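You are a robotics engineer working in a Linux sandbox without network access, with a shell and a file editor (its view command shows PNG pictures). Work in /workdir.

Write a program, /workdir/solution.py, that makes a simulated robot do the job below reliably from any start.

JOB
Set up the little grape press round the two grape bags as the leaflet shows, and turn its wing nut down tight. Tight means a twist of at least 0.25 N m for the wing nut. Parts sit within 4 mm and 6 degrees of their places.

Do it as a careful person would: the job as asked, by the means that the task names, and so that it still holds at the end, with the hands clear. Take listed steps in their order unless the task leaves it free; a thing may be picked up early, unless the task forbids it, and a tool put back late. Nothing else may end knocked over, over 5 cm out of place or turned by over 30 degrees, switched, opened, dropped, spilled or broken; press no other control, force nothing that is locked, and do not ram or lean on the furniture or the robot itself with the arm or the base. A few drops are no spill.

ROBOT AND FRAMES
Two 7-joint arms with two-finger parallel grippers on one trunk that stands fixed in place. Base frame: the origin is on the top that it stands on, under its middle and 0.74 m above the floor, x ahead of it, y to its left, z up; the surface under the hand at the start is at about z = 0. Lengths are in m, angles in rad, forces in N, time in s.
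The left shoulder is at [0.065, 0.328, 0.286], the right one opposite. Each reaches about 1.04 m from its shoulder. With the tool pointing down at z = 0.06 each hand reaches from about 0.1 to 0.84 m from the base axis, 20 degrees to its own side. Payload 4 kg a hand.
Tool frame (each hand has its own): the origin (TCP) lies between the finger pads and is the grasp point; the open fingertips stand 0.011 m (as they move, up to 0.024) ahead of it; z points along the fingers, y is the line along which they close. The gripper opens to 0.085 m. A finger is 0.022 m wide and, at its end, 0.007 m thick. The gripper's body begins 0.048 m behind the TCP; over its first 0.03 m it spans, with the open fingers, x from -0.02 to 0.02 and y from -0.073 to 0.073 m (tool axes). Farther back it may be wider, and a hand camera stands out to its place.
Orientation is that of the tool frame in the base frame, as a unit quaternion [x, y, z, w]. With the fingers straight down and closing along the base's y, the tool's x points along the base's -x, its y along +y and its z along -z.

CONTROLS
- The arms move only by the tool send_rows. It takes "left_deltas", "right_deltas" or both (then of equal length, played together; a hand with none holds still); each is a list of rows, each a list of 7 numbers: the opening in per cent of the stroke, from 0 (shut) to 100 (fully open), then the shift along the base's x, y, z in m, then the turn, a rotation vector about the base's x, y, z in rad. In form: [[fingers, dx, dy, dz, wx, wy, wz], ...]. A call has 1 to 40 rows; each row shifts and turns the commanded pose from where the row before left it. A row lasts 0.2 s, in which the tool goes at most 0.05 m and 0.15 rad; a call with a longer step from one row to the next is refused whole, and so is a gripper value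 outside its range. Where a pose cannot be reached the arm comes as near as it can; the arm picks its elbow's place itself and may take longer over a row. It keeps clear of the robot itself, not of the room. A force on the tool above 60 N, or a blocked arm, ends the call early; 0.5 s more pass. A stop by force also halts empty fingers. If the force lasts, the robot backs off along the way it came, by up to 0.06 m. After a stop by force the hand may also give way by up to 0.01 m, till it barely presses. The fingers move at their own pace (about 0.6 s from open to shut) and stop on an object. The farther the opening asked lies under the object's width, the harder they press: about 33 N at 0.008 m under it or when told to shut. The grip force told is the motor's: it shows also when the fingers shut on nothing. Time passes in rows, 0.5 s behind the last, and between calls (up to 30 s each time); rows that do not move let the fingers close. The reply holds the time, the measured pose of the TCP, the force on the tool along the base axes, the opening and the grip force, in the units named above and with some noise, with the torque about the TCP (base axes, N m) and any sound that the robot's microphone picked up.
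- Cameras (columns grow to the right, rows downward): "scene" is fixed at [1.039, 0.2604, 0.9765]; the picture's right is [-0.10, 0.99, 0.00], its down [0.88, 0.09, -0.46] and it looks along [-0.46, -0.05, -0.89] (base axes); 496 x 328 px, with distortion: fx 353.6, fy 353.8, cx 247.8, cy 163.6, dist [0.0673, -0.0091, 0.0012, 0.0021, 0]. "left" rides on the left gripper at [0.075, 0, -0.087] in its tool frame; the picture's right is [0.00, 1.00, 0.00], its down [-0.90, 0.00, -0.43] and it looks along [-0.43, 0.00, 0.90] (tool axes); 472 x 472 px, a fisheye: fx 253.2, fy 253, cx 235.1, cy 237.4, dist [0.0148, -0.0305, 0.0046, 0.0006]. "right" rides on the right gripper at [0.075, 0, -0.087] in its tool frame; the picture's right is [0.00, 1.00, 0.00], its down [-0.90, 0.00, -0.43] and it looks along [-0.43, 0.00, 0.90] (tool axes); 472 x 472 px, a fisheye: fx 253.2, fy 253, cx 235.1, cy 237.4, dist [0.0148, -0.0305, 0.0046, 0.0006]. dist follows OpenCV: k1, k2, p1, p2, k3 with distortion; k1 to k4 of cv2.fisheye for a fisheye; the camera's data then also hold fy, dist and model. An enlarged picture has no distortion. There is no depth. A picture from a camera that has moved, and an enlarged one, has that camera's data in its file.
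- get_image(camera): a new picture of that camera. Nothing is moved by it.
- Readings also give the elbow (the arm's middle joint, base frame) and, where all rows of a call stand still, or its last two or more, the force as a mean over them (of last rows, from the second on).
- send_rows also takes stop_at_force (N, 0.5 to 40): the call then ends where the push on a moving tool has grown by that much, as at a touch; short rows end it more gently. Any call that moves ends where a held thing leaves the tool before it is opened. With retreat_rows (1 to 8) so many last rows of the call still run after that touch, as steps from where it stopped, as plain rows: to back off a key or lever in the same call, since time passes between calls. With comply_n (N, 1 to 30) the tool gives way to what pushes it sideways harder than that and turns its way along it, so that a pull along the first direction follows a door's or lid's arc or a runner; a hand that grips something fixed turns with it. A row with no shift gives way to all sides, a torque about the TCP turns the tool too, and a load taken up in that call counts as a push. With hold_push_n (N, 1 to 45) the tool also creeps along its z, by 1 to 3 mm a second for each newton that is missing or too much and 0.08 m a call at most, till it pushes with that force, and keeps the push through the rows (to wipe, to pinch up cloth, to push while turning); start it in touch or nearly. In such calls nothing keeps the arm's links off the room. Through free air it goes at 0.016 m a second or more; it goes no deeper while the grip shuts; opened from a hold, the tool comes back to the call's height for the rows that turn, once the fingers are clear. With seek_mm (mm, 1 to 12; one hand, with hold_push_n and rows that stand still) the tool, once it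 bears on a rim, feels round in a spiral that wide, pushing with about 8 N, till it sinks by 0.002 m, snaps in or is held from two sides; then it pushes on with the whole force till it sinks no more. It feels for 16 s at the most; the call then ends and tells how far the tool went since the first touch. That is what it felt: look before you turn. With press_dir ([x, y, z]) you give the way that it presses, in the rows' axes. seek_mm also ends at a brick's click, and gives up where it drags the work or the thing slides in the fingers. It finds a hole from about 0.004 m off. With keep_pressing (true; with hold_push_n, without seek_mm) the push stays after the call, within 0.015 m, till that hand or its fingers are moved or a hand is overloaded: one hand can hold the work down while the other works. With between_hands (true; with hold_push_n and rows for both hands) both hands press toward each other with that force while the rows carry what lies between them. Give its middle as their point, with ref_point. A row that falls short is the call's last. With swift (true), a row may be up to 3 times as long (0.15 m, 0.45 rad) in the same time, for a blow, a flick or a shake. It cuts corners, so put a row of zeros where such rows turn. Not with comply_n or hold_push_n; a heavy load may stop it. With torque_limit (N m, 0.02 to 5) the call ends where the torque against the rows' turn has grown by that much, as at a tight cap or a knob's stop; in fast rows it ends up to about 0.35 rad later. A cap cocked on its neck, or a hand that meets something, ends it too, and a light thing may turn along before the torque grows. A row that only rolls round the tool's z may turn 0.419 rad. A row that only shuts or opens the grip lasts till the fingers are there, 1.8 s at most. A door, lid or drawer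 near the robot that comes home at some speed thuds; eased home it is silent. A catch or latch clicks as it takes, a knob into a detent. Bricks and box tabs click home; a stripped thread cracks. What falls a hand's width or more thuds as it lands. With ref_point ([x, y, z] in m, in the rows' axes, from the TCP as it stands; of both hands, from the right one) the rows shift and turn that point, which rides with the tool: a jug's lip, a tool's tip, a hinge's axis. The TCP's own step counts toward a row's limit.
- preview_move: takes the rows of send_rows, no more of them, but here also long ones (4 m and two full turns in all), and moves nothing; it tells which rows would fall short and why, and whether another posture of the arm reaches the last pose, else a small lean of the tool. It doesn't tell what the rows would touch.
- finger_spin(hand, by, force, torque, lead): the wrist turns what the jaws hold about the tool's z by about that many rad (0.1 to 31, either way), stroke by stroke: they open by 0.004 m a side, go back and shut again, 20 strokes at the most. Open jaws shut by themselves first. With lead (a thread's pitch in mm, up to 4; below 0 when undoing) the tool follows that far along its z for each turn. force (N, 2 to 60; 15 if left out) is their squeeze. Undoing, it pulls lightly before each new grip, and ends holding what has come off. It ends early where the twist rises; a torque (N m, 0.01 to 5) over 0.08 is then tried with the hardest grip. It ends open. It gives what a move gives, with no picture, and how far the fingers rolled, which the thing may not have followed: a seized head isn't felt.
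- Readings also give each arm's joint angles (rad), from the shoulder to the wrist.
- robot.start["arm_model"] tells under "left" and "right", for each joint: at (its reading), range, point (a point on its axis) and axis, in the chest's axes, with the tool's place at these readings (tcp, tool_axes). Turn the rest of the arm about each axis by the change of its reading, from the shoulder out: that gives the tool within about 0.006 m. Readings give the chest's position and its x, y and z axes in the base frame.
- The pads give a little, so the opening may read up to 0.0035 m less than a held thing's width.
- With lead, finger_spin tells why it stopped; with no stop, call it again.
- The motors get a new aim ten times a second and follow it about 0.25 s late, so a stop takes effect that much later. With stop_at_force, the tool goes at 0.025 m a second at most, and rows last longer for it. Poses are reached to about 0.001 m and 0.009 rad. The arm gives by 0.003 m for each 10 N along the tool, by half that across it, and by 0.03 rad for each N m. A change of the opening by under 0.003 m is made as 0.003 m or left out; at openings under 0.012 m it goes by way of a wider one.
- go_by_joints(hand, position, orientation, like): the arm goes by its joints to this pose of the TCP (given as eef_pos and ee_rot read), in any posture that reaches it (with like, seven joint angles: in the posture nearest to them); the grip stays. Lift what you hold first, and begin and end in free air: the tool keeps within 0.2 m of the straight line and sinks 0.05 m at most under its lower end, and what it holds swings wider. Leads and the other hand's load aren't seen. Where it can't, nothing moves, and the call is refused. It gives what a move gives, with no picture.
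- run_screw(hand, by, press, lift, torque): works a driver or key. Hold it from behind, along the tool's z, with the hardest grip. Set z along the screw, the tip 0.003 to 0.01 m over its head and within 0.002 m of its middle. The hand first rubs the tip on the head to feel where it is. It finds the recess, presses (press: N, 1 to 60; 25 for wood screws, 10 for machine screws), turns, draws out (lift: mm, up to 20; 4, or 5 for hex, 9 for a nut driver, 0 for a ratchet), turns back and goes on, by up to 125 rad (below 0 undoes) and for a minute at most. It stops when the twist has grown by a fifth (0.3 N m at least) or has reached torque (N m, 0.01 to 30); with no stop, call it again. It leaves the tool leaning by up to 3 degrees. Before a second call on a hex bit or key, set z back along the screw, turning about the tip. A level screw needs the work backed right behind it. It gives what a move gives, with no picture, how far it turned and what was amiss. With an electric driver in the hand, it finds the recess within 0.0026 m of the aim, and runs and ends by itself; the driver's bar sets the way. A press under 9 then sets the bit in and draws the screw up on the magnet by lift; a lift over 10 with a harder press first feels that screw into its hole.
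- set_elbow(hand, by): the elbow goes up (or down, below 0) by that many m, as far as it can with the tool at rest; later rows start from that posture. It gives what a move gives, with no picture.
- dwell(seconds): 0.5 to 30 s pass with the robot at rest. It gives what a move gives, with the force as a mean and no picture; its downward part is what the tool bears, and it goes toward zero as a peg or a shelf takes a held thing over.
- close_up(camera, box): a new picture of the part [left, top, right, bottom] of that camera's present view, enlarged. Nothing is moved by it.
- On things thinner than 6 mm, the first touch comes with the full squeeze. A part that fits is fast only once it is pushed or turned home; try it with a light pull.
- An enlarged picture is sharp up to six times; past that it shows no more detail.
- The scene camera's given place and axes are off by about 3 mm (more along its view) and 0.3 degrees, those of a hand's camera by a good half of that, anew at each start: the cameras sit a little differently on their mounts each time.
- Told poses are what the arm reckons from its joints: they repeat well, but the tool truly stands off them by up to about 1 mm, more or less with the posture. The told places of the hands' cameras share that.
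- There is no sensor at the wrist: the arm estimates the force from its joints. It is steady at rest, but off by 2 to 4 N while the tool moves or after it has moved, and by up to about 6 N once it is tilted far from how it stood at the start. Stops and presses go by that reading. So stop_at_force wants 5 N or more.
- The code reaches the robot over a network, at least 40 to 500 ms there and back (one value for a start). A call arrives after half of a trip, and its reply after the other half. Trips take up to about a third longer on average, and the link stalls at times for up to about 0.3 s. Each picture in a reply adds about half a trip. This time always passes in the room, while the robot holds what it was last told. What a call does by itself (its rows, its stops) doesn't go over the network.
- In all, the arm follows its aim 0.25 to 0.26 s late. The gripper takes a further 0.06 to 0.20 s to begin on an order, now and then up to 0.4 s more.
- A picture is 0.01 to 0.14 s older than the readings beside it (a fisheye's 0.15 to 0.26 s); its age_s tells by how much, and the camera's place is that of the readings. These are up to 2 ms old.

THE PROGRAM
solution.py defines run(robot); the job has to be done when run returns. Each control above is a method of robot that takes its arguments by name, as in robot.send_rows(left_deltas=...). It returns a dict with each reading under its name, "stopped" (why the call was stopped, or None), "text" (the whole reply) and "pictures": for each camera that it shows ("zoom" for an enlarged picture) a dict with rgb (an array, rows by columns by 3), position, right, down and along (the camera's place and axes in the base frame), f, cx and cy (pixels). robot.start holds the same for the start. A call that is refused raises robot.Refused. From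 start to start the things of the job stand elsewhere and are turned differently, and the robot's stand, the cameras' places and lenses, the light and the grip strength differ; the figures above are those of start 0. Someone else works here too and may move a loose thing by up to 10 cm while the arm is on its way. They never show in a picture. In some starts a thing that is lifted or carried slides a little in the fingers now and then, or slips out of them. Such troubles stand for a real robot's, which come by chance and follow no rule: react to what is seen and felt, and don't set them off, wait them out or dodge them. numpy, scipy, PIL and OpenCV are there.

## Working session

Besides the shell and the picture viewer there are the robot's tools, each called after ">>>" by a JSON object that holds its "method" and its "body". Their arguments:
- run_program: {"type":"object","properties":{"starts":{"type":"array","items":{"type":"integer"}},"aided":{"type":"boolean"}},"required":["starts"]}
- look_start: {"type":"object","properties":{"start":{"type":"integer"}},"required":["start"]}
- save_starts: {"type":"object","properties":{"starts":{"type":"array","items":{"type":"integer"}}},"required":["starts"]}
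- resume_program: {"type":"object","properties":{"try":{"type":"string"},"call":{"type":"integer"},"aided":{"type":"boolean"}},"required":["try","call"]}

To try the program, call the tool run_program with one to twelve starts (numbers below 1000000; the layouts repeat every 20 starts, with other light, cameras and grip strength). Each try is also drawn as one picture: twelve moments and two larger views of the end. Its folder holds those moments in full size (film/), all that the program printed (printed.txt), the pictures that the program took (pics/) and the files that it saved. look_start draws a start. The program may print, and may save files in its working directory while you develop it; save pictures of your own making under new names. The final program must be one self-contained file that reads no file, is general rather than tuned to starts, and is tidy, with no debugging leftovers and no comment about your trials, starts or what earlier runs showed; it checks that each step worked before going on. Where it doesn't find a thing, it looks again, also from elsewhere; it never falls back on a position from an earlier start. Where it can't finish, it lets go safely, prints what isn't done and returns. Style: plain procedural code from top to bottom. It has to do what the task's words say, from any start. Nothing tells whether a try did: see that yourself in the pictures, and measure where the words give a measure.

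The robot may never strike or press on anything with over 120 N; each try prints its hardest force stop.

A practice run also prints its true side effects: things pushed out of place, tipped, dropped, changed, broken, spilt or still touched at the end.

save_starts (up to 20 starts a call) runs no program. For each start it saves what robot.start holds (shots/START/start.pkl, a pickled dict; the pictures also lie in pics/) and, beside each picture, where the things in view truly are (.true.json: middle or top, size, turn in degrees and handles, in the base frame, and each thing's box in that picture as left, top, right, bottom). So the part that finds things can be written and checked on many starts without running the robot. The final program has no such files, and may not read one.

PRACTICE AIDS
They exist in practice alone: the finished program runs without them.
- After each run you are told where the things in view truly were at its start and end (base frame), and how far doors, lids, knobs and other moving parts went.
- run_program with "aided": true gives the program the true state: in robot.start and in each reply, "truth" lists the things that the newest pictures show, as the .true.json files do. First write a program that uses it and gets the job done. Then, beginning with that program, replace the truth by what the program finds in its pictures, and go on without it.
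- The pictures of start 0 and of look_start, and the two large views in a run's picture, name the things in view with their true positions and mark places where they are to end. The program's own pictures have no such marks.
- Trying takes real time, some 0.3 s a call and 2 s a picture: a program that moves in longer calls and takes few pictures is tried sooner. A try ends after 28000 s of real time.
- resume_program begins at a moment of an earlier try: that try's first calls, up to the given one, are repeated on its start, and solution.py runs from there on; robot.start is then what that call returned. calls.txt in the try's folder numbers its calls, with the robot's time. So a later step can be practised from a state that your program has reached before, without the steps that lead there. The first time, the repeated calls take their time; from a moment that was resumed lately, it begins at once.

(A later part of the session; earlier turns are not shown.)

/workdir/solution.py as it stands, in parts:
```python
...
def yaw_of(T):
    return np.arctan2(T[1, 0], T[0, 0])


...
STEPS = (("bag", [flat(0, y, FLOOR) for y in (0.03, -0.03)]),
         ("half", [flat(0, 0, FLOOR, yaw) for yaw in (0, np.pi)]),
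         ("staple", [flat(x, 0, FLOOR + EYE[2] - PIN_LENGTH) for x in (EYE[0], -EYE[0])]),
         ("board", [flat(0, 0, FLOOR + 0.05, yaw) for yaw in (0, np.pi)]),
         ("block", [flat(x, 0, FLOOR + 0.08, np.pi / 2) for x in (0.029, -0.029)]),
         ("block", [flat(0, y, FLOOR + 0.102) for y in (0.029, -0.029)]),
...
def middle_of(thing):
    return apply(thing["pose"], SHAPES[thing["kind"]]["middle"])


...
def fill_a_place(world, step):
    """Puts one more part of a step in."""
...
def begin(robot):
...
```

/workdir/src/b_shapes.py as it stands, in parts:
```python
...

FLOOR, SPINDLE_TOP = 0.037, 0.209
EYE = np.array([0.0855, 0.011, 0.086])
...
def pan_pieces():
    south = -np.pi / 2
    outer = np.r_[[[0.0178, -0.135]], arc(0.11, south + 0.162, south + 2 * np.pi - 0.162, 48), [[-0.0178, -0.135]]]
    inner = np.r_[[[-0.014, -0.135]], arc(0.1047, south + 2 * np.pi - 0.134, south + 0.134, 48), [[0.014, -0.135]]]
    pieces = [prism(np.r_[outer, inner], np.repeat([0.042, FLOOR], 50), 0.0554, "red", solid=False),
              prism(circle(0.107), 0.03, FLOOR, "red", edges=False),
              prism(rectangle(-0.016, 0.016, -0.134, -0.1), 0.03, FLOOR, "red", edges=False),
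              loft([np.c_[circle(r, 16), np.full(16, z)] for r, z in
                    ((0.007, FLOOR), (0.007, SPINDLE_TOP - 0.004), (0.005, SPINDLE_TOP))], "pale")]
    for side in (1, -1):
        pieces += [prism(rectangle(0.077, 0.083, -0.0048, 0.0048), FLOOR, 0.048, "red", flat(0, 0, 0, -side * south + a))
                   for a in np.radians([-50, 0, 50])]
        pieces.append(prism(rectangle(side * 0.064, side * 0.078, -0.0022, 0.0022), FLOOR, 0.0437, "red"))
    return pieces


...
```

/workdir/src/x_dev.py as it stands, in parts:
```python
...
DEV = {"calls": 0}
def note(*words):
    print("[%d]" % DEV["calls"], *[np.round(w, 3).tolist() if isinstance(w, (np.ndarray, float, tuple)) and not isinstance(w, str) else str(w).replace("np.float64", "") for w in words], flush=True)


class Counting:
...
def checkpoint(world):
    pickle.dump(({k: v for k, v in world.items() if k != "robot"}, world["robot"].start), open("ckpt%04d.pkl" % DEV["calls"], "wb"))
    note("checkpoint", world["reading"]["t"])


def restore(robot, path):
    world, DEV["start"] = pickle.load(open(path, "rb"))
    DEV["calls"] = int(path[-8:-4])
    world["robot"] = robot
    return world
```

```bash
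cd /workdir; cat src/e_reach.py src/f_plan.py
```

```text
# ---------------------------------------------------------------- reach and room

SHOULDERS = {"left": np.array([0.06, 0.33, 0.2858]), "right": np.array([0.06, -0.33, 0.2858])}
UPPER_ARM, FOREARM, HAND_LENGTH = 0.4207, 0.3144, 0.3095
DOWN = np.diag([1.0, -1.0, -1.0])
MARGINS = ((0.008, 0.0), (0.005, 0.4), (0.003, 1.2), (0.0015, 3.0))


def turns(angles, axis):
    return Rotation.from_rotvec(np.outer(angles, axis)).as_matrix()


def stances_of(hand, poses):
    """Tool poses as stances: the wrist's bearing, reach and height from the shoulder, two leans and a roll."""
    poses = np.reshape(poses, (-1, 4, 4))
    wrist = poses[:, :3, 3] - HAND_LENGTH * poses[:, :3, 2] - SHOULDERS[hand]
    bearing = np.arctan2(wrist[:, 1], wrist[:, 0])
    R = turns(-bearing, UP) @ poses[:, :3, :3] @ DOWN
    lean = unit(np.cross(UP, R[:, :, 2])) * np.arccos(np.clip(R[:, 2, 2:], -1, 1))
    R = Rotation.from_rotvec(-lean).as_matrix() @ R
    return np.c_[bearing, np.hypot(wrist[:, 0], wrist[:, 1]), wrist[:, 2], lean[:, :2],
                 np.arctan2(R[:, 1, 0], R[:, 0, 0])]


def hand_turns(stances):
    lean = Rotation.from_rotvec(np.c_[stances[:, 3:5], np.zeros(len(stances))]).as_matrix()
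    return lean @ turns(stances[:, 5], UP) @ DOWN


def poses_of(hand, stances):
    stances = np.atleast_2d(stances)
    bearing, reach, height = stances[:, :3].T
    poses = np.tile(np.eye(4), (len(stances), 1, 1))
    poses[:, :3, :3] = turns(bearing, UP) @ hand_turns(stances)
    poses[:, :3, 3] = (SHOULDERS[hand] + np.c_[reach * np.cos(bearing), reach * np.sin(bearing), height]
                       + HAND_LENGTH * poses[:, :3, 2])
    return poses


def joints_of(stances):
    """Joint angles with the elbow up, each counted as a right-handed turn of the upright arm."""
    bearing, reach, height = stances[:, :3].T
    cosine = (reach ** 2 + height ** 2 - UPPER_ARM ** 2 - FOREARM ** 2) / (2 * UPPER_ARM * FOREARM)
    elbow = np.arccos(np.clip(cosine, -1, 1))
    shoulder = np.arctan2(reach, height) - np.arctan2(FOREARM * np.sin(elbow), UPPER_ARM + FOREARM * np.cos(elbow))
    M = turns(-shoulder - elbow, (0, 1, 0)) @ hand_turns(stances) * (-1, -1, 1)
    way = np.where(M[:, 0, 2] < 0, -1, 1)
    return np.c_[bearing, shoulder, 0 * bearing, elbow, np.arctan2(way * M[:, 1, 2], way * M[:, 0, 2]),
                 way * np.arccos(np.clip(M[:, 2, 2], -1, 1)), np.arctan2(way * M[:, 2, 1], -way * M[:, 2, 0])]


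def strain(stances):
    """How near the arm comes to its limits: 0 when at ease, 1 at the limit, more out of reach."""
    stances = np.atleast_2d(stances)
    bearing, _, _, elbow, twist, bend, roll = joints_of(stances).T
    roll = np.maximum(np.abs(roll), np.abs(stances[:, 5]))
    return np.clip([(np.abs(bearing) - 2.0) / 0.7, (0.7 - elbow) / 0.45, (elbow - 2.25) / 0.22,
                    (np.abs(twist) - 0.6) / 1.1, (np.abs(bend) - 1.8) / 0.18, (roll - 2.2) / 0.6], 0, None).max(0)


def raised(stance, height):
    """The stance at that height at least, drawn in where the arm could not reach it."""
    options = np.tile(stance, (80, 1))
    options[:, 2] = max(stance[2], height)
    options[:, 1] -= 0.004 * np.arange(80)
    return options[np.argmax(strain(options) <= max(1.0, strain(stance)[0]))]


def above(hand, T, by):
    stance = stances_of(hand, T)[0]
    return poses_of(hand, raised(stance, stance[2] + by))[0]


def arm_points(hand, stance):
    """Points on the underside of the upper arm and the forearm."""
    bearing, shoulder = joints_of(stance[None])[0, :2]
    elbow = UPPER_ARM * np.array([np.sin(shoulder), np.cos(shoulder)])
    line = np.r_[np.linspace(0.4 * elbow, elbow, 18), np.linspace(elbow, stance[1:3], 22)]
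    points = [np.c_[line[:, 0], np.full(len(line), y), line[:, 1] - 0.05] for y in (-0.045, 0, 0.045)]
    return apply(flat(*SHOULDERS[hand], bearing), np.concatenate(points))


def relief(things, centre, size, cell):
    """A map of the heights of things and of the robot's stand, out to size from the centre."""
    low, count = np.asarray(centre)[:2] - size, int(2 * size / cell)
    heights = np.zeros((count, count), np.float32)
    for shape, T in [(SHAPES[t["kind"]], t["pose"]) for t in things] + [(SHAPES["robot"], np.eye(4))]:
        points = apply(T, shape["points"])
        cells = np.rint((points[:, :2] - low) / cell).astype(int)
        inside = ((cells >= 0) & (cells < count)).all(1)
        np.maximum.at(heights, tuple(cells[inside].T), points[inside, 2])
        for piece in (p for p in shape["pieces"] if p["solid"]):
            cells = (apply(T, piece["corners"])[:, :2] - low) / cell
            a, b = (np.clip(np.ceil(c), 0, count).astype(int) for c in (cells.min(0), cells.max(0)))
            grid = low + cell * np.moveaxis(np.mgrid[a[0]:b[0], a[1]:b[1]], 0, 2)
            normals = piece["normals"] @ T[:3, :3].T
            slope = np.where(np.abs(normals[:, 2]) < 1e-6, 1e-6, normals[:, 2])
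            level = (piece["offsets"] + normals @ T[:3, 3] - grid @ normals[:, :2].T) / slope
            top, bottom = level[..., slope > 0].min(2), level[..., slope < 0].max(2)
            patch = heights[a[0]:b[0], a[1]:b[1]]
            np.maximum(patch, np.where(top >= bottom, top, 0), out=patch)
    return {"low": low, "cell": cell, 0: heights}


def headroom(ground, points, margin):
    """How far the points stay above the relief, which is widened by the margin."""
    if margin not in ground:
        radius = margin / ground["cell"]
        x, y = np.mgrid[-int(radius):int(radius) + 1, -int(radius):int(radius) + 1]
        ground[margin] = cv2.dilate(ground[0], (np.hypot(x, y) <= radius).astype(np.uint8))
    cells = np.clip(np.rint((points[:, :2] - ground["low"]) / ground["cell"]).astype(int), 0, len(ground[0]) - 1)
    return (points[:, 2] - ground[margin][cells[:, 0], cells[:, 1]]).min()


def tightness(ground, points):
    """A cost for the room that the points have beside things; endless where they have none."""
    cost = np.inf
    for margin, price in MARGINS[::-1]:
        if headroom(ground, points, margin) < 0.002:
            break
        cost = price
    return cost


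def whole_relief(things):
    return relief(things, (0.3, 0.1), 1.0, 0.004)


def find_route(hand, start, goal, body, ground):
    """The lowest way from pose to pose that keeps the body clear: up, across and down."""
    a, b = stances_of(hand, [start, goal])
    limit = max(1.15, *strain([a, b]))
    for height in np.arange(min(a[2], b[2]), 0.5, 0.015):
        up, down = (np.array([raised(s, h) for h in np.linspace(s[2], max(s[2], height), 8)]) for s in (a, b))
        length = np.abs(down[-1] - up[-1]) @ (max(a[1], b[1]) + 0.1, 1, 1, 0.3, 0.3, 0.1)
        across = np.linspace(up[-1], down[-1], int(length / 0.012) + 2)
        way = np.r_[across, up[up[:, 1] < a[1] - 0.005], down[down[:, 1] < b[1] - 0.005]]
        if strain(way).max() <= limit and all(
                headroom(ground, np.r_[apply(T, body), arm_points(hand, s)], 0.016) > 0.014
                for s, T in zip(way, poses_of(hand, way))):
            return [poses_of(hand, leg) for leg in (up, across, down[::-1])]
    return None


# ---------------------------------------------------------------- where the parts go, and how to hold them

STEPS = (("bag", [flat(0, y, FLOOR) for y in (0.03, -0.03)]),
         ("half", [flat(0, 0, FLOOR, yaw) for yaw in (0, np.pi)]),
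         ("staple", [flat(x, 0, FLOOR + EYE[2] - PIN_LENGTH) for x in (EYE[0], -EYE[0])]),
         ("board", [flat(0, 0, FLOOR + 0.05, yaw) for yaw in (0, np.pi)]),
         ("block", [flat(x, 0, FLOOR + 0.08, np.pi / 2) for x in (0.029, -0.029)]),
         ("block", [flat(0, y, FLOOR + 0.102) for y in (0.029, -0.029)]),
         ("plate", [flat(0, 0, FLOOR + 0.124)]),
         ("nut", [flat(0, 0, SPINDLE_TOP)]))
LIKE_TURNS = {"bag": 2, "half": 1, "staple": 2, "board": 1, "block": 2, "plate": 18, "nut": 18}
RELEASE = 0.006


def pinches(kind):
    """Where a part can be pinched: middle, bearing of the closing line, width and cost."""
    if kind == "half":
        return [((0.069 * np.cos(a), 0.069 * np.sin(a), 0.092), a, 0.0085, 3 * abs(a - np.pi / 2))
                for a in np.pi / 2 + 0.1537 * np.array([-5, -3, -1, 1, 3, 5])]
    if kind == "plate":
        return [((0, 0, 0.016), a, 0.036, 0) for a in np.radians(np.arange(0, 180, 15))]
    y, z, width, offsets = {"bag": (0, 0.029, 0.0416, (0, 0.012, 0.019, 0.025)), "staple": (0, 0.047, 0.033, (0,)),
                            "board": (0.029, 0.021, 0.02, (0, 0.012, 0.016, 0.02, 0.024)), "nut": (0, 0.014, 0.034, (0,)),
                            "block": (0, 0.011, 0.022, (0, 0.012, 0.018, 0.023, 0.028))}[kind]
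    return [((x, y, z), np.pi / 2, width, (x / 0.025) ** 2) for x in {*offsets, *np.negative(offsets)}]


@functools.lru_cache(maxsize=None)
def grips_of(kind):
    """Tool poses in the part's frame, with their widths and costs."""
    grips = []
    for (middle, bearing, width, cost), flip, tilt, depth in itertools.product(
            pinches(kind), (0, np.pi), np.radians(np.arange(-60, 61, 6)), (0.01, 0.007, 0.004, 0.001)):
        R = turn((0, 0, bearing + flip + np.pi / 2)) @ turn((0, tilt, 0)) @ DOWN
        tcp = middle + (depth - linkage(width)[1]) * R[:, 2]
        grips.append((pose(tcp, R), width, cost + (0.01 - depth) ** 2 / 0.007 ** 2))
    return tuple(map(np.array, zip(*grips)))


def alike(kind, T):
    """All poses in which the part fills the same place."""
    return [T @ flat(0, 0, 0, 2 * np.pi * k / LIKE_TURNS[kind]) for k in range(LIKE_TURNS[kind])]


def effort(hand, poses, most_lean=1.05):
    stances = stances_of(hand, poses)
    lean, load = np.hypot(stances[:, 3], stances[:, 4]), strain(stances)
    return np.where((load <= 1) & (lean <= most_lean), 3 * load ** 2 + 2 * lean ** 2, np.inf)


def fingers_at(T, held_width, width):
    """Points of the gripper opened to a width, its tips as far forward as they are on the held thing."""
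    return apply(T, skin(gripper(width)) + (linkage(held_width)[1] - linkage(width)[1]) * UP)


def plan_move(things, thing, targets, hands=HANDS, most_lean=1.05):
    """The best hand, grip and target, out of (pose, cost) pairs, to carry a thing there; None if there is none."""
    grips, widths, costs = grips_of(thing["kind"])
    others = [t for t in things if t is not thing]
    picks, whole = thing["pose"] @ grips, whole_relief(others)
    with_it, without = (relief(some, thing["pose"][:3, 3], 0.3, 0.001) for some in (others + [thing], others))
    there = relief(others, targets[0][0][:3, 3], 0.3, 0.001) if targets else None

    @functools.lru_cache(maxsize=None)
    def at_pick(i):
        shut = tightness(without, fingers_at(picks[i], widths[i], widths[i]))
        return min((max(shut, tightness(with_it, fingers_at(picks[i], widths[i], widths[i] + play))), widths[i] + play)
                   for play in (0.02, 0.012, 0.03))

    @functools.lru_cache(maxsize=None)
    def at_target(k, i):
        T = targets[k][0] @ grips[i]
        return tightness(there, np.concatenate([fingers_at(T, widths[i], widths[i] + play) for play in (0, RELEASE)]))

    options, best = [], None
    for hand in hands:
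        so_far = costs + effort(hand, picks)
        some = np.flatnonzero(np.isfinite(so_far))
        for k, (target, price) in enumerate(targets if len(some) else ()):
            total = so_far[some] + price + effort(hand, target @ grips[some], most_lean)
            options += [(c, hand, k, i) for c, i in zip(total, some) if np.isfinite(c)]
    for cost, hand, k, i in sorted(options):
        limit = best["cost"] if best else np.inf
        if cost >= limit:
            break
        if cost + at_pick(i)[0] < limit and cost + at_pick(i)[0] + at_target(k, i) < limit and all(
                headroom(whole, arm_points(hand, s), 0.016) > 0.015
                for s in stances_of(hand, [picks[i], targets[k][0] @ grips[i]])):
            best = {"cost": cost + at_pick(i)[0] + at_target(k, i), "hand": hand, "thing": thing, "grip": grips[i],
                    "width": widths[i], "opening": at_pick(i)[1], "target": targets[k][0], "choice": k}
    return best
```

```bash
cd /workdir; cat src/g_move.py src/h_look.py
```

```text
# ---------------------------------------------------------------- moving the arms

STROKE = 0.085
JOINT_SIGNS = {"left": np.array([-1, 1, 1, 1, 1, 1, 1]), "right": np.array([1, 1, -1, 1, -1, 1, -1])}
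PARKED = {"left": np.array([1.3, 0.32, 0.42, 0, 0, 0]), "right": np.array([-1.3, 0.32, 0.42, 0, 0, 0])}


def tool(world, hand):
    reading = world["reading"]
    return pose(reading[hand + "_eef_pos"], Rotation.from_quat(reading[hand + "_ee_rot"]).as_matrix())


def jaw_width(world, hand):
    return world["reading"][hand + "_gripper_width"]


def play(world, hand, steps, **options):
    """Plays steps of six numbers at the hand's present opening. Returns why they were stopped, or None."""
    rows = [[100 * world["opening"][hand] / STROKE, *map(float, step)] for step in steps]
    for first in range(0, len(rows), 40):
        world["reading"] = world["robot"].send_rows(**{hand + "_deltas": rows[first:first + 40]}, **options)
        if world["reading"]["stopped"]:
            return world["reading"]["stopped"]
    return None


def set_jaws(world, hand, width):
    world["opening"][hand] = float(np.clip(width, 0, STROKE))
    play(world, hand, np.zeros((3, 6)))


def steps_between(A, B):
    return np.c_[B[:, :3, 3] - A[:, :3, 3], rotvec(B[:, :3, :3] @ A[:, :3, :3].transpose(0, 2, 1))]


def steps_along(poses, stride, eased=True):
    """Steps through the poses, none longer than the stride."""
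    poses = np.array(poses)
    steps = steps_between(poses[:-1], poses[1:])
    lengths = np.maximum(np.linalg.norm(steps[:, :3], axis=1), np.linalg.norm(steps[:, 3:], axis=1) / 3)
    marks = np.r_[0, np.cumsum(lengths + 1e-9)]
    if marks[-1] < 1e-5:
        return np.zeros((0, 6))
    share = np.linspace(0, 1, int((1.5 if eased else 1) * marks[-1] / stride) + 2)
    at = np.minimum(marks[-1] * (share * share * (3 - 2 * share) if eased else share), marks[-1])
    path = np.tile(np.eye(4), (len(at), 1, 1))
    path[:, :3, :3] = Slerp(marks, Rotation.from_matrix(poses[:, :3, :3]))(at).as_matrix()
    path[:, :3, 3] = np.c_[tuple(np.interp(at, marks, poses[:, k, 3]) for k in range(3))]
    return steps_between(path[:-1], path[1:])


def glide(world, hand, *goals, stride=0.012):
    """Straight moves through free air."""
    poses = [tool(world, hand), *goals]
    return play(world, hand, np.concatenate([steps_along(leg, stride) for leg in zip(poses, poses[1:])]
                                            + [np.zeros((1, 6))]))


def feel(world, hand, goal, force, stride=0.005):
    """A straight move that ends at a touch."""
    return play(world, hand, steps_along([tool(world, hand), goal], stride, False), stop_at_force=force)


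def go_by_joints(world, hand, stance):
    T = poses_of(hand, stance)[0]
    world["reading"] = world["robot"].go_by_joints(
        hand=hand, position=T[:3, 3].tolist(), orientation=Rotation.from_matrix(T[:3, :3]).as_quat().tolist(),
        like=(joints_of(stance[None])[0] * JOINT_SIGNS[hand]).tolist())


def standing(world):
    """The things that are not in a hand."""
    return [thing for thing in world["things"] if thing is not world["load"]]


def body_points(world, hand):
    """Points on the gripper and on what it holds, in the tool's frame."""
    points = [skin(gripper(max(jaw_width(world, hand), world["opening"][hand])))[::3]]
    if world["load"]:
        points.append(apply(world["load"]["held"], skin(SHAPES[world["load"]["kind"]])[::2]))
    return np.concatenate(points)


def expect(stop):
    if stop:
        raise RuntimeError(stop)


def travel(world, hand, goal):
    """Takes the tool over everything to the goal, once the other hand is out of the way."""
    other = HANDS[hand == "left"]
    if world["busy"] == other:
        travel(world, other, poses_of(other, PARKED[other])[0])
    world["busy"] = hand
    route = find_route(hand, tool(world, hand), goal, body_points(world, hand), whole_relief(standing(world)))
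    expect(route is None and "no free way for the %s hand" % hand)
    stride = 0.035 if world["load"] else 0.048
    expect(play(world, hand, np.concatenate([steps_along(leg, stride) for leg in route] + [np.zeros((1, 6))])))
    distance, angle = gap(tool(world, hand), goal)
    expect((distance > 0.01 or angle > 0.06) and "the %s hand fell short of its goal" % hand)


def unfold(world):
    """Lifts both hands and brings the arms into the elbow-up posture, out at the sides."""
    for hand in HANDS:
        glide(world, hand, above(hand, tool(world, hand), 0.41 - tool(world, hand)[2, 3]), stride=0.04)
    for hand in HANDS:
        go_by_joints(world, hand, PARKED[hand])
    world["busy"] = None


# ---------------------------------------------------------------- looking

CAMERA = pose((0.075, 0, -0.087), np.array([[0, 1, 0], [-0.903, 0, -0.43], [-0.43, 0, 0.903]]).T)
COUNTS = {"pan": 1, "holder": 1, "bag": 2, "half": 2, "staple": 2, "board": 2, "block": 4, "plate": 1, "nut": 1}
UPRIGHT = {kind: [flat(0, 0, 0.004 * (kind == "staple"))] for kind in COUNTS}
# hand, bearing, reach and roll of the views from which the table is searched
OVERVIEWS = ((("left", 1.1, 0.3, 0), ("left", 0.9, 0.52, 0), ("left", 0.2, 0.56, 0), ("left", -0.5, 0.52, 0),
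              ("left", -0.6, 0.3, 0), ("right", -0.5, 0.45, 0), ("right", 0.5, 0.52, 0), ("right", 0.9, 0.3, 0)),
             (("right", 0.2, 0.3, 1.5), ("right", 1.0, 0.5, -1.5), ("right", -0.6, 0.3, -1.5), ("left", -0.9, 0.42, 1.5),
              ("left", -0.2, 0.4, -1.5), ("left", 0.5, 0.4, 1.5), ("left", 1.2, 0.42, -1.5)))


def solids(things, growth=0.0):
    return [(SHAPES[thing["kind"]], thing["pose"], growth) for thing in things]


def middle_of(thing):
    return apply(thing["pose"], SHAPES[thing["kind"]]["middle"])


def the_pan(world):
    return next(thing for thing in world["things"] if thing["kind"] == "pan")


def the_press(world):
    """The pan and the parts that are in their places."""
    return [thing for thing in world["things"] if thing["kind"] == "pan" or "step" in thing]


def look(world, camera, points=None):
    """A picture; with points, the part of it round them, enlarged."""
    robot = world["robot"]
    if points is None:
        picture = robot.get_image(camera=camera)["pictures"][camera]
    else:
        lens = dict(robot.start["pictures"][camera], pose=tool(world, camera) @ CAMERA @ world["mounts"][camera])
        pixels, limit = project(lens, points), np.array(lens["rgb"].shape[1::-1])
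        half = np.clip(np.ptp(pixels, axis=0).max() / 2 + 12, 40, 170)
        centre = np.clip((pixels.min(0) + pixels.max(0)) / 2, half + 30, limit - half - 30)
        picture = robot.close_up(camera=camera, box=[int(v) for v in (*centre - half, *centre + half)])["pictures"]["zoom"]
    axes = Rotation.from_matrix(np.stack([picture["right"], picture["down"], picture["along"]], 1)).as_matrix()
    view = dict(picture, camera=camera, told=pose(picture["position"], axes), blockers=[(SHAPES["robot"], np.eye(4), 0)])
    view["pose"] = view["told"] @ world["mounts"].get(camera, np.eye(4))
    if camera in HANDS:
        view["blockers"].append((gripper(jaw_width(world, camera)), tool(world, camera), 0.0015))
    return view


def outline_of(thing):
    return apply(thing["pose"], SHAPES[thing["kind"]]["corners"])


def refit(world, views, thing, spans, **options):
    """Fits a thing to the views, with the others in the way. Returns its pose, the share of edges found and their number."""
    near = [t for t in world["things"] if t is not thing and np.linalg.norm(middle_of(t) - middle_of(thing)) < 0.35]
    return fit(views, SHAPES[thing["kind"]], thing["pose"], spans, solids(near, 0.0005), **options)


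def choose(found, counts):
    """The likeliest things, so many of each kind; what several views agree on counts more."""
    def agree(a, b):
        turned = abs(wrap(yaw_of(a["pose"]) - yaw_of(b["pose"]), 2 * np.pi / LIKE_TURNS.get(a["kind"], 1)))
        return a["kind"] == b["kind"] and np.linalg.norm(middle_of(a) - middle_of(b)) < 0.02 and turned < 0.25

    def clash(a, b):
        return {a["kind"], b["kind"]} != {"staple", "holder"} and np.linalg.norm(middle_of(a) - middle_of(b)) < (
            0.1 if "pan" in (a["kind"], b["kind"]) else 0.03)

    chosen = []
    for thing in sorted(found, key=lambda a: -a["score"] - 0.05 * min(3, sum(agree(a, b) for b in found))):
        if (thing["score"] > 0.55 and sum(t["kind"] == thing["kind"] for t in chosen) < counts[thing["kind"]]
                and not any(clash(thing, t) for t in chosen)):
            chosen.append(thing)
    return chosen


def survey(world):
    """Looks over the whole table from above, and takes stock of all that is not part of the press."""
    kept = the_press(world) + [thing for thing in world["things"] if thing["kind"] == "leaflet"]
    counts = {kind: count - sum(t["kind"] == kind for t in kept) for kind, count in COUNTS.items()}
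    wanted = {kind: UPRIGHT[kind] for kind in counts if counts[kind]}
    views, found = [], []
    for overviews in OVERVIEWS:
        for hand, bearing, reach, roll in overviews:
            travel(world, hand, poses_of(hand, np.array([bearing, reach, 0.42, 0, 0, roll]))[0])
            views.append(look(world, hand))
            world["table"] |= table_seen(views[-1])
            found += [dict(thing, view=views[-1]) for thing in
                      find_things(views[-1], wanted, tool(world, hand)[:3, 3], 0.45, 0.0025, solids(kept))]
        chosen = choose(found, counts)
        if sum(thing["score"] > 0.68 for thing in chosen) == sum(counts.values()):
            break
    world["things"] = kept + chosen
    if not any(thing["kind"] == "leaflet" for thing in kept):
        world["things"].append(find_leaflet(views, world["table"]))


def sharpen(world):
    """Fits each newly found thing to the view that it was found in."""
    for thing in world["things"]:
        view = thing.pop("view", None)
        if view and thing["kind"] != "pan":
            view["pose"] = view["told"] @ world["mounts"][view["camera"]]
            T, share, _ = refit(world, [view], thing, freedom((0.008, 0.008, 0), (0, 0, 9)))
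            if share > 0.5:
                thing["pose"] = T


def calibrate(world, hand):
    """Finds how a hand's camera truly sits, and where the pan is, from three views of the pan."""
    pan, shape, views = the_pan(world), SHAPES["pan"], []
    stance = stances_of(hand, pose(pan["pose"][:3, 3], DOWN))[0]
    for roll in (-1.9, 0, 1.9):
        travel(world, hand, poses_of(hand, raised(np.r_[stance[:5], roll], 0.3))[0])
        views.append(look(world, hand, apply(pan["pose"], np.c_[circle(0.125), np.full(24, 0.05)])))
    spans = freedom((0.008, 0.008, 0.004), (0.3, 0.3, 6))
    starts = [pan["pose"] @ flat(0, 0, 0, yaw) for yaw in np.radians(np.arange(0, 360, 10))]
    for some in (starts[:1], starts):
        fits = max(([refit(world, [view], dict(pan, pose=T), spans) for view in views] for T in some),
                   key=lambda three: sum(share for _, share, _ in three))
        if np.mean([share for _, share, _ in fits]) > 0.78:
            break
    note("calibrate", hand, [(round(f[1], 2), f[2]) for f in fits])
    first = flat(*fits[1][0][:2, 3], 0, yaw_of(fits[1][0]))
    normal = np.diag(np.repeat([0.002, 0.003, 0.1, 0.0004, 0.0004, 0.0004], 3) ** -2.0)
    right = np.zeros(18)
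    for n, (view, (T, _, _)) in enumerate(zip(views, fits)):
        profile = edge_profiles(view, shape, T, 0.002)
        rest, weight = pull(profile, np.zeros(len(profile["index"])), 1.5)
        rest += ((profile["points"] - apply(first, shape["points"][profile["index"]])) * profile["slope"]).sum(1)
        own, axes = -twist_slope(profile, view["pose"][:3, 3]), view["pose"][:3, :3]
        slope = np.c_[own[:, :3] @ axes, own[:, 3:] @ axes, twist_slope(profile, first[:3, 3])[:, [0, 1, 5]],
                      np.kron(np.eye(3)[n], own[:, :3])]
        normal += slope.T @ (weight[:, None] * slope) / 4
        right += slope.T @ (weight * rest) / 4
    x = np.linalg.solve(normal, right)
    world["mounts"][hand] = world["mounts"][hand] @ pose(x[:3], turn(x[3:6]))
    pan["pose"] = twisted(first, np.array([x[6], x[7], 0, 0, 0, x[8]]), first[:3, 3])
    note("  mount", x[:3] * 1000, np.degrees(x[3:6]), "pan", pan["pose"][:2, 3], np.degrees(yaw_of(pan["pose"])), x[9:] * 1000)


def locate(world, hand, thing):
    """Brings a loose thing's pose up to date from the hand's camera, also when it has been moved."""
    view = look(world, hand)
    others = [t for t in world["things"] if t is not thing]
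    guesses = [thing["pose"]]
    if thing.get("astray"):
        spans = freedom((0.004, 0.004, 0.003), (3, 3, 5))
    else:
        spans = freedom((0.006, 0.006, 0), (0, 0, 8))
        guesses += [t["pose"] for t in find_things(view, {thing["kind"]: UPRIGHT[thing["kind"]]}, middle_of(thing), 0.22,
                                                   0.002, solids([t for t in others if t["kind"] != "holder"]))
                    if t["score"] > 0.6]
    fits = [fit([view], SHAPES[thing["kind"]], T, spans, solids(others, 0.0005)) for T in guesses]
    best = max(range(len(fits)), key=lambda k: fits[k][1] * (fits[k][2] > 20) + 0.05 * (k == 0))
    note("locate", thing["kind"], [(round(f[1], 2), f[2], np.round(1000 * gap(f[0], thing["pose"])[0], 1)) for f in fits])
    expect(fits[best][1] < 0.55 and "the %s is not where it was" % thing["kind"])
    before, thing["pose"] = thing["pose"], fits[best][0]
    if best and not thing.get("astray"):
        thing["pose"] = min(alike(thing["kind"], thing["pose"]), key=lambda T: gap(T, before)[1])


def sight_load(world, hand, views):
    """Finds how the load sits between the fingers."""
    load, T = world["load"], tool(world, hand)
    expect(jaw_width(world, hand) < 0.4 * load["width"] and "the %s has left the fingers" % load["kind"])
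    spans = freedom((0.006, 0.0015, 0.006), (2.5, 8, 2.5), T[:3, :3])
    pads = apply(T, (0, 0, 0.015))
    slides = list(itertools.product((0, -0.01, 0.01), (0,), (0, 0.01), (0,), (0, -0.25, 0.25, -0.5, 0.5), (0,)))
    for some in (slides[:1], slides):
        starts = [twisted(T @ load["held"], (np.reshape(slide, (2, 3)) @ T[:3, :3].T).ravel(), pads) for slide in some]
        found, share, count = max((fit(views, SHAPES[load["kind"]], start, spans, about=pads) for start in starts),
                                  key=lambda result: result[1] * min(result[2], 100))
        if share > 0.68:
            break
    change = inv(T) @ found @ inv(load["held"])
    note("load", load["kind"], round(share, 2), count, len(some), (apply(change, (0, 0, 0.015)) - (0, 0, 0.015)) * 1000,
         np.degrees(rotvec(change[:3, :3])), "w", jaw_width(world, hand))
    expect(share < 0.5 and "the %s is not seen in the fingers" % load["kind"])
    load["pose"], load["held"] = found, inv(T) @ found


def joined(things, frame):
    """One model of several things, in the given frame."""
    pieces = []
    for thing in things:
        T = inv(frame) @ thing["pose"]
        for piece in SHAPES[thing["kind"]]["pieces"]:
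            lines, normals = piece["lines"] @ T[:3, :3].T, piece["normals"] @ T[:3, :3].T
            lines[:, :2] += T[:3, 3]
            pieces.append(dict(piece, lines=lines, normals=normals, offsets=piece["offsets"] + normals @ T[:3, 3],
                               corners=apply(T, piece["corners"]), middle=apply(T, piece["middle"])))
    return model(pieces)


def sight_press(world, views):
    """Brings the pose of the press up to date, as this camera sees it."""
    press, before = the_press(world), the_pan(world)["pose"]
    marks = [thing for thing in press if thing["kind"] in ("pan", "half")]
    others = [t for t in world["things"] if not any(t is mark for mark in marks)]
    T, share, count = fit(views, joined(marks, before), before, freedom((0.003, 0.003, 0.001), (0, 0, 1.5)),
                          solids(others, 0.001))
    note("press", round(share, 2), count, (T[:3, 3] - before[:3, 3]) * 1000, T[2, 3] * 1000, np.degrees(wrap(yaw_of(T) - yaw_of(before))))
    expect(share < 0.5 and "the press is not where it was")
    for thing in press:
        thing["pose"] = T @ inv(before) @ thing["pose"]
```

```bash
cd /workdir; cat src/i_work.py src/x_dev.py src/x_run.py; cat showview.py dev.py
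```

```text
# ---------------------------------------------------------------- picking and placing

# how high a part hovers over its place before it is lowered
HOVER = {"bag": 0.03, "half": 0.03, "staple": 0.04, "board": 0.062, "block": 0.034, "plate": 0.062, "nut": 0.015}


def pick(world, make_plan):
    """Takes up the thing of a plan, which is made anew whenever the thing has moved. Returns the plan."""
    for _ in range(4):
        plan = make_plan()
        hand, thing, before = plan["hand"], plan["thing"], plan["thing"]["pose"]
        note("plan", thing["kind"], hand, round(plan["cost"], 1), before[:3, 3], plan["opening"], stances_of(hand, before @ plan["grip"])[0])
        world["opening"][hand] = plan["opening"]
        travel(world, hand, above(hand, before @ plan["grip"], 0.09))
        locate(world, hand, thing)
        distance, angle = gap(before, thing["pose"])
        if distance < 0.005 and angle < 0.09:
            break
    else:
        raise RuntimeError("the %s does not stay put" % thing["kind"])
    grasp = thing["pose"] @ plan["grip"]
    expect(glide(world, hand, above(hand, grasp, 0.045)))
    expect(feel(world, hand, grasp, 9))
    set_jaws(world, hand, 0)
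    note("grip", jaw_width(world, hand), world["reading"][hand + "_grasp_force"], gap(tool(world, hand), grasp))
    expect(not -0.0055 < jaw_width(world, hand) - plan["width"] < 0.004 and "the fingers missed the " + thing["kind"])
    world["load"] = thing
    thing.update(held=inv(plan["grip"]), width=plan["width"], source=thing["pose"])
    expect(glide(world, hand, above(hand, grasp, 0.04), stride=0.008))
    thing["pose"] = tool(world, hand) @ thing["held"]
    sight_load(world, hand, [look(world, hand, outline_of(thing))])
    return plan


def release(world, hand):
    """Opens the fingers a little and draws them straight up."""
    load = world["load"]
    load["pose"] = tool(world, hand) @ load["held"]
    set_jaws(world, hand, max(jaw_width(world, hand), load["width"]) + RELEASE)
    world["load"] = None
    feel(world, hand, above(hand, tool(world, hand), 0.02), 10)
    expect(glide(world, hand, above(hand, tool(world, hand), 0.06)))


def aim(world, hand, place):
    """Sights the load and the press together. Returns the load's target."""
    load = world["load"]
    load["pose"] = tool(world, hand) @ load["held"]
    target = the_pan(world)["pose"] @ place
    near = apply(target, SHAPES[load["kind"]]["corners"])
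    views = [look(world, hand), look(world, hand, np.r_[outline_of(load), near])]
    sight_load(world, hand, views[1:])
    sight_press(world, views)
    return the_pan(world)["pose"] @ place


def lower(world, hand, place):
    """Brings the load over its place in the press and lowers it there."""
    load = world["load"]
    target, rise = the_pan(world)["pose"] @ place, HOVER[load["kind"]] * UP
    outward = 0.02 * unit((apply(target, SHAPES[load["kind"]]["middle"]) - the_pan(world)["pose"][:3, 3]) * (1, 1, 0))
    outward *= load["kind"] in ("bag", "half", "board", "block")
    travel(world, hand, shifted(target, rise + outward) @ inv(load["held"]))
    for _ in range(3):
        target = aim(world, hand, place)
        goal = target @ inv(load["held"])
        expect(glide(world, hand, shifted(goal, rise), stride=0.008))
        stop = feel(world, hand, goal, 8, 0.004)
        short = tool(world, hand)[2, 3] - goal[2, 3]
        note("lower", (tool(world, hand)[:3, 3] - goal[:3, 3]) * 1000, stop and stop[:60], world["reading"][hand + "_ft_force"])
        if short < 0.003:
            return
        expect(glide(world, hand, shifted(tool(world, hand), rise - short * UP), stride=0.008))
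    raise RuntimeError("the %s does not go down into its place" % load["kind"])


def check_place(world, hand, thing, place):
    """Looks at a part that was let go. Returns whether it sits in its place."""
    views = [look(world, hand)]
    sight_press(world, views)
    target = the_pan(world)["pose"] @ place
    thing["pose"] = target
    thing["pose"], share, count = refit(world, views, thing, freedom((0.005, 0.005, 0.002), (1.5, 1.5, 6)))
    distance = np.linalg.norm(middle_of(thing) - middle_of(dict(thing, pose=target)))
    off = inv(target) @ thing["pose"]
    note("check", thing["kind"], round(share, 2), count, (apply(off, SHAPES[thing["kind"]]["middle"]) - SHAPES[thing["kind"]]["middle"]) * 1000, np.degrees(rotvec(off[:3, :3])))
    expect(share < 0.45 and "the %s is not seen in its place" % thing["kind"])
    return distance < 0.003 and gap(target, thing["pose"])[1] < 0.07


def fill_a_place(world, step):
    """Puts one more part of a step in."""
    kind, places = STEPS[step]
    taken = [thing["seat"] for thing in world["things"] if thing.get("step") == step]
    options = [(T, seat) for seat, place in enumerate(places) if seat not in taken for T in alike(kind, place)]

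    def make_plan():
        loose = [thing for thing in world["things"] if thing["kind"] == kind and "step" not in thing]
        targets = [(the_pan(world)["pose"] @ T, 0) for T, _ in options]
        plans = [plan_move(world["things"], thing, targets) for thing in [t for t in loose if t.get("astray")] or loose]
        expect(not any(plans) and "no grip takes a %s to its place" % kind)
        return min(filter(None, plans), key=lambda plan: plan["cost"])

    plan = pick(world, make_plan)
    hand, thing, (place, seat) = plan["hand"], plan["thing"], options[plan["choice"]]
    lower(world, hand, place)
    release(world, hand)
    thing["astray"] = True
    if check_place(world, hand, thing, place):
        thing.update(step=step, seat=seat, astray=False)


def begin(robot):
    world = {"robot": robot, "reading": robot.start, "opening": dict.fromkeys(HANDS, STROKE), "load": None, "busy": None,
             "mounts": dict.fromkeys(HANDS, np.eye(4)), "things": [], "table": np.zeros(TABLE_SIZE, bool)}
    unfold(world)
    survey(world)
    for hand in ("right", "left"):
        calibrate(world, hand)
    sharpen(world)
    return world


import pickle, time, os, json
np.set_printoptions(precision=2, suppress=True, linewidth=200)
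DEV = {"calls": 0}


def note(*words):
    print("[%d]" % DEV["calls"], *[np.round(w, 3).tolist() if isinstance(w, (np.ndarray, float, tuple)) and not isinstance(w, str) else str(w).replace("np.float64", "") for w in words], flush=True)


class Counting:
    def __init__(self, robot):
        self._r = robot
    def __getattr__(self, name):
        value = getattr(self._r, name)
        if name in ("start", "Refused"):
            return DEV.get("start", value) if name == "start" else value
        def call(**kw):
            DEV["calls"] += 1
            reply = value(**kw)
            if "truth" in reply:
                DEV["truth"] = reply["truth"]
            if "sound" in reply["text"] or "heard" in reply["text"]:
                note("SOUND", [l for l in reply["text"].split("\n") if "sound" in l or "heard" in l])
            return reply
        return call


_look = look
def look(world, camera, points=None):
    view = _look(world, camera, points)
    keep = {k: v for k, v in view.items() if k not in ("blockers", "rgb")}
    cv2.imwrite("view%04d.png" % DEV["calls"], view["rgb"][..., ::-1])
    pickle.dump({"view": keep, "things": [{k: v for k, v in t.items() if k != "view"} for t in world["things"]],
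                 "load": [t is world["load"] for t in world["things"]], "truth": DEV.get("truth"),
                 "tool": tool(world, camera) if camera in HANDS else None, "width": jaw_width(world, camera) if camera in HANDS else None},
                open("view%04d.pkl" % DEV["calls"], "wb"))
    return view


def checkpoint(world):
    pickle.dump(({k: v for k, v in world.items() if k != "robot"}, world["robot"].start), open("ckpt%04d.pkl" % DEV["calls"], "wb"))
    note("checkpoint", world["reading"]["t"])


def restore(robot, path):
    world, DEV["start"] = pickle.load(open(path, "rb"))
    DEV["calls"] = int(path[-8:-4])
    world["robot"] = robot
    return world


def run(robot):
    robot = Counting(robot)
    world = begin(robot)
    note([(t["kind"], np.round(middle_of(t)[:2], 3).tolist(), round(np.degrees(yaw_of(t["pose"])))) for t in world["things"]])
    for step, (kind, places) in enumerate(STEPS[:2]):
        for _ in range(3):
            if sum(t.get("step") == step for t in world["things"]) < len(places):
                checkpoint(world)
                fill_a_place(world, step)
    checkpoint(world)
from dev import *
load('a_geom','b_shapes','c_fit'); globals().update(G)
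def getview(run,n):
    d=pickle.load(open(f'runs/{run}/view{n:04d}.pkl','rb'));v=d['view'];v['rgb']=cv2.imread(f'runs/{run}/view{n:04d}.png')[...,::-1].copy()
    v['blockers']=[(gripper(d['width']),d['tool'],.0015)] if d['tool'] is not None else []
    return v,d
if __name__=='__main__':
    run=sys.argv[1];ims=[]
    for n in sys.argv[2:]:
        raw=n.endswith('r');v,d=getview(run,int(n.rstrip('r')))
        items=[(SHAPES[t['kind']],t['pose']) for t in d['things'] if t['kind']!='leaflet']
        im=cv2.resize(v['rgb'],None,fx=1.4,fy=1.4,interpolation=cv2.INTER_CUBIC)
        for k,(m,T) in enumerate([] if raw else items):
            i=seen_edges(v,m,T,[(a,b,0) for j,(a,b) in enumerate(items) if j!=k])
            for p in (project(v,apply(T,m['points'][i])) if len(i) else []): cv2.circle(im,tuple(int(((c+.5)*1.4-.5)*16) for c in p),13,[(0,255,0),(255,255,0),(0,255,255)][k%3],-1,cv2.LINE_AA,4)
        cv2.putText(im,n,(5,20),0,.7,(255,255,255),2);ims.append(im)
    sheet(ims,min(3,len(ims)),'a.png')
import pickle,json,glob,sys,time
from PIL import Image
def load(*names):
    for n in names: exec(compile(open(f'/workdir/src/{n}.py').read(),n,'exec'),G)
G={}
def mkview(pic,cam=None):
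    import numpy as np
    from scipy.spatial.transform import Rotation
    v=dict(pic); R=Rotation.from_matrix(np.stack([pic['right'],pic['down'],pic['along']],1)).as_matrix()
    v['pose']=G['pose'](pic['position'],R); v['camera']=cam
    return v
def overlay(view,items,sc=2,blockers=()):
    import numpy as np,cv2
    im=cv2.resize(view['rgb'],None,fx=sc,fy=sc,interpolation=cv2.INTER_CUBIC)
    for k,(m,T) in enumerate(items):
        i=G['seen_edges'](view,m,T,blockers)
        if not len(i): continue
        for p in G['project'](view,G['apply'](T,m['points'][i])):
            cv2.circle(im,(int(((p[0]+.5)*sc-.5)*16),int(((p[1]+.5)*sc-.5)*16)),int(8*sc),[(0,255,0),(255,255,0),(0,255,255)][k%3],-1,cv2.LINE_AA,4)
    return im
def sheet(ims,cols,name,sc=1):
    w=max(i.shape[1] for i in ims);h=max(i.shape[0] for i in ims)
    M=Image.new('RGB',(w*cols,h*((len(ims)+cols-1)//cols)))
    for i,m in enumerate(ims): M.paste(Image.fromarray(m),((i%cols)*w,(i//cols)*h))
    if sc!=1: M=M.resize((int(M.width*sc),int(M.height*sc)),Image.LANCZOS)
    M.save('/workdir/v/'+name)
NAME={'press pan':'pan','basket half':'half','staple':'staple','grape bag':'bag','press board':'board','press block':'block','thrust plate':'plate','wing nut':'nut','leaflet':'leaflet'}
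def truth_poses(things):
    import numpy as np
    out=[]
    for t in things:
        k=NAME.get(t['name'])
        if not k: continue
        m=G['SHAPES'][k]['middle'] if k!='leaflet' else np.zeros(3)
        out.append((k,G['flat'](*t['centre'][:2],t['foot_top_z'][0],np.radians(t['yaw']))@G['flat'](-m[0],-m[1]),t))
    return out
def start_truth(s):
    seen={}
    for c in ('scene','left','right'):
        for t in json.load(open(f'/workdir/shots/{s}/pics/000_{c}.true.json'))['things']: seen[tuple(t['centre'])]=t
    return truth_poses(seen.values())
def layout(s):
    import numpy as np
    th=[{'kind':k,'pose':T} for k,T,_ in start_truth(s)]
    st=[t['pose'] for t in th if t['kind']=='staple']
    th.append({'kind':'holder','pose':G['flat'](*((st[0]+st[1])[:2,3]/2),0,G['yaw_of'](st[0])+np.pi/2)})
    return th
```

```bash
cd /workdir; cat runs/012_start0/printed.txt | cut -c1-260; ls runs/012_start0; tail -20 runs/012_start0/calls.txt | cut -c1-200; cat build.py
```

```text
[27] calibrate right [((0.98), 507), ((0.95), 548), ((0.95), 567)]
[27]   mount [-0.573, 0.042, -0.723] [0.017, 0.15, 0.074] pan [0.415, 0.164] 49.112 [-0.054, 0.057, 0.105, 0.092, 0.028, -0.002, -0.038, -0.084, -0.077]
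[35] calibrate left [((0.86), 618), ((0.99), 472), ((0.95), 591)]
[35]   mount [-1.227, 1.148, -2.497] [0.091, 0.004, 0.007] pan [0.416, 0.166] 48.708 [0.113, -0.005, -0.217, -0.052, -0.088, 0.236, -0.061, 0.093, 0.093]
[35] [('bag', [0.289, -0.071], 128), ('bag', [0.649, 0.18], 141), ('plate', [0.14, 0.166], 0), ('pan', [0.425, 0.157], 49), ('board', [0.708, 0.286], -55), ('block', [0.354, -0.001], 157), ('board', [0.186, -0.254], -156), ('block', [0.369, -0.146], 82), ('blo
[35] checkpoint 109.5
[35] plan bag left 1.6 [0.649, 0.18, 0.0] 0.062 [-0.178, 0.526, 0.058, -0.1, -0.184, -0.498]
[37] locate bag [((1.0), 109, (1.0)), ((1.0), 109, (1.1))]
[40] grip 0.04 32.6 [0.001, 0.003]
[42] load bag 0.99 103 1 [0.003, -0.646, -0.323] [-0.425, -0.258, 0.441] w 0.04
[45] load bag 1.0 103 1 [-0.807, 0.192, -0.644] [0.14, 0.001, 0.225] w 0.04
[45] press 0.89 1008 [-0.317, 0.034, -0.397] -0.397 0.282
[47] lower [-0.29, 0.082, 4.078] stopped in row 8 (left hand): the force on the tool changed  [1.6, 0.0, 1.1]
[50] load bag 1.0 103 1 [-0.01, 0.216, 0.367] [0.161, -0.176, 0.043] w 0.04
[50] press 0.88 1011 [0.212, 0.004, 0.001] -0.396 0.112
[52] lower [0.229, 0.18, 3.827] stopped in row 8 (left hand): the force on the tool changed  [0.4, 0.0, -0.5]
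[55] load bag 1.0 102 1 [-0.324, -0.123, 0.056] [-0.024, -0.033, -0.101] w 0.04
[55] press 0.88 1013 [-0.02, 0.086, -0.064] -0.46 -0.024
[57] lower [-0.562, 0.152, 3.968] stopped in row 8 (left hand): the force on the tool changed  [0.0, 0.1, 0.7]
Traceback (most recent call last):
  File "solution.py", line 1363, in run
    fill_a_place(world, step)
    ~~~~~~~~~~~~^^^^^^^^^^^^^
  File "solution.py", line 1286, in fill_a_place
    lower(world, hand, place)
    ~~~~~^^^^^^^^^^^^^^^^^^^^
  File "solution.py", line 1254, in lower
    raise RuntimeError("the %s does not go down into its place" % load["kind"])
RuntimeError: the bag does not go down into its place
calls.txt
ckpt0035.pkl
film
film.png
pics
printed.txt
solution.py
view0006.pkl
view0006.png
view0008.pkl
view0008.png
view0010.pkl
view0010.png
view0012.pkl
view0012.png
view0014.pkl
view0014.png
view0017.pkl
view0017.png
view0019.pkl
view0019.png
view0021.pkl
view0021.png
view0023.pkl
view0023.png
view0025.pkl
view0025.png
view0027.pkl
view0027.png
view0031.pkl
view0031.png
view0033.pkl
view0033.png
view0035.pkl
view0035.png
view0037.pkl
view0037.png
view0042.pkl
view0042.png
view0044.pkl
view0044.png
view0045.pkl
view0045.png
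view0049.pkl
view0049.png
view0050.pkl
view0050.png
view0054.pkl
view0054.png
view0055.pkl
view0055.png
39 123.5 s send_rows
40 125.3 s send_rows
41 127.8 s send_rows
42 128.1 s close_up
43 136.8 s send_rows
44 137.1 s get_image
45 137.5 s close_up
46 139.5 s send_rows
47 142.1 s send_rows
48 144.1 s send_rows
49 144.4 s get_image
50 144.8 s close_up
51 146.3 s send_rows
52 148.9 s send_rows
53 150.9 s send_rows
54 151.2 s get_image
55 151.6 s close_up
56 153.0 s send_rows
57 155.7 s send_rows
58 157.6 s send_rows
import sys
parts=sys.argv[1:] or ['a_geom','b_shapes','c_fit','d_find','e_reach','f_plan','g_move','h_look','i_work']
open('/workdir/solution.py','w').write(''.join(open(f'/workdir/src/{n}.py').read() for n in parts))
```

```bash
cd /workdir; cat > build.py <<'E'
import sys,base64,zlib
args=sys.argv[1:]
ck=[a for a in args if a.endswith('.pkl')]
args=[a for a in args if not a.endswith('.pkl')]
import glob,os
main=sorted(os.path.basename(p)[:-3] for p in glob.glob('/workdir/src/[a-w]_*.py'))
parts=main+args
text=''.join(open(f'/workdir/src/{n}.py').read() for n in parts)
if ck:
    text+='\nCKPT=(%d,%r)\n'%(int(ck[0][-8:-4]),base64.b64encode(zlib.compress(open(ck[0],'rb').read())))
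open('/workdir/solution.py','w').write(text)
E
python - <<'E'
import re
p='/workdir/src/x_dev.py';s=open(p).read()
i=s.index('def restore')
s=s[:i]+'''def restore(robot):
    import base64, zlib
    world, DEV["start"] = pickle.loads(zlib.decompress(base64.b64decode(CKPT[1])))
    DEV["calls"] = CKPT[0]
    world["robot"] = robot
    return world
'''
s=s.replace('''world["robot"].start), open("ckpt''','''dict(world["robot"].start, pictures={c: dict(p, rgb=0 * p["rgb"]) for c, p in world["robot"].start["pictures"].items()})), open("ckpt''')
open(p,'w').write(s)
p='/workdir/src/b_shapes.py';s=open(p).read()
s=s.replace('FLOOR, SPINDLE_TOP = 0.037, 0.209','FLOOR, SPINDLE_TOP = 0.04, 0.209')
s=s.replace('np.repeat([0.042, FLOOR], 50)','np.repeat([0.042, 0.037], 50)')
open(p,'w').write(s)
E
cat > src/x_run.py <<'E'


def run(robot):
    robot = Counting(robot)
    world = restore(robot) if robot.start["t"] > 1 else begin(robot)
    note([(t["kind"], np.round(middle_of(t)[:2], 3).tolist(), round(np.degrees(yaw_of(t["pose"])))) for t in world["things"]])
    for step, (kind, places) in enumerate(STEPS[:2]):
        for _ in range(3):
            if sum(t.get("step") == step for t in world["things"]) < len(places):
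                checkpoint(world)
                fill_a_place(world, step)
    checkpoint(world)
E
python build.py x_dev x_run runs/012_start0/ckpt0035.pkl; ls -la solution.py
```

```text
-rw-r--r-- 1 agent agent 1650204 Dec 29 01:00 solution.py
```

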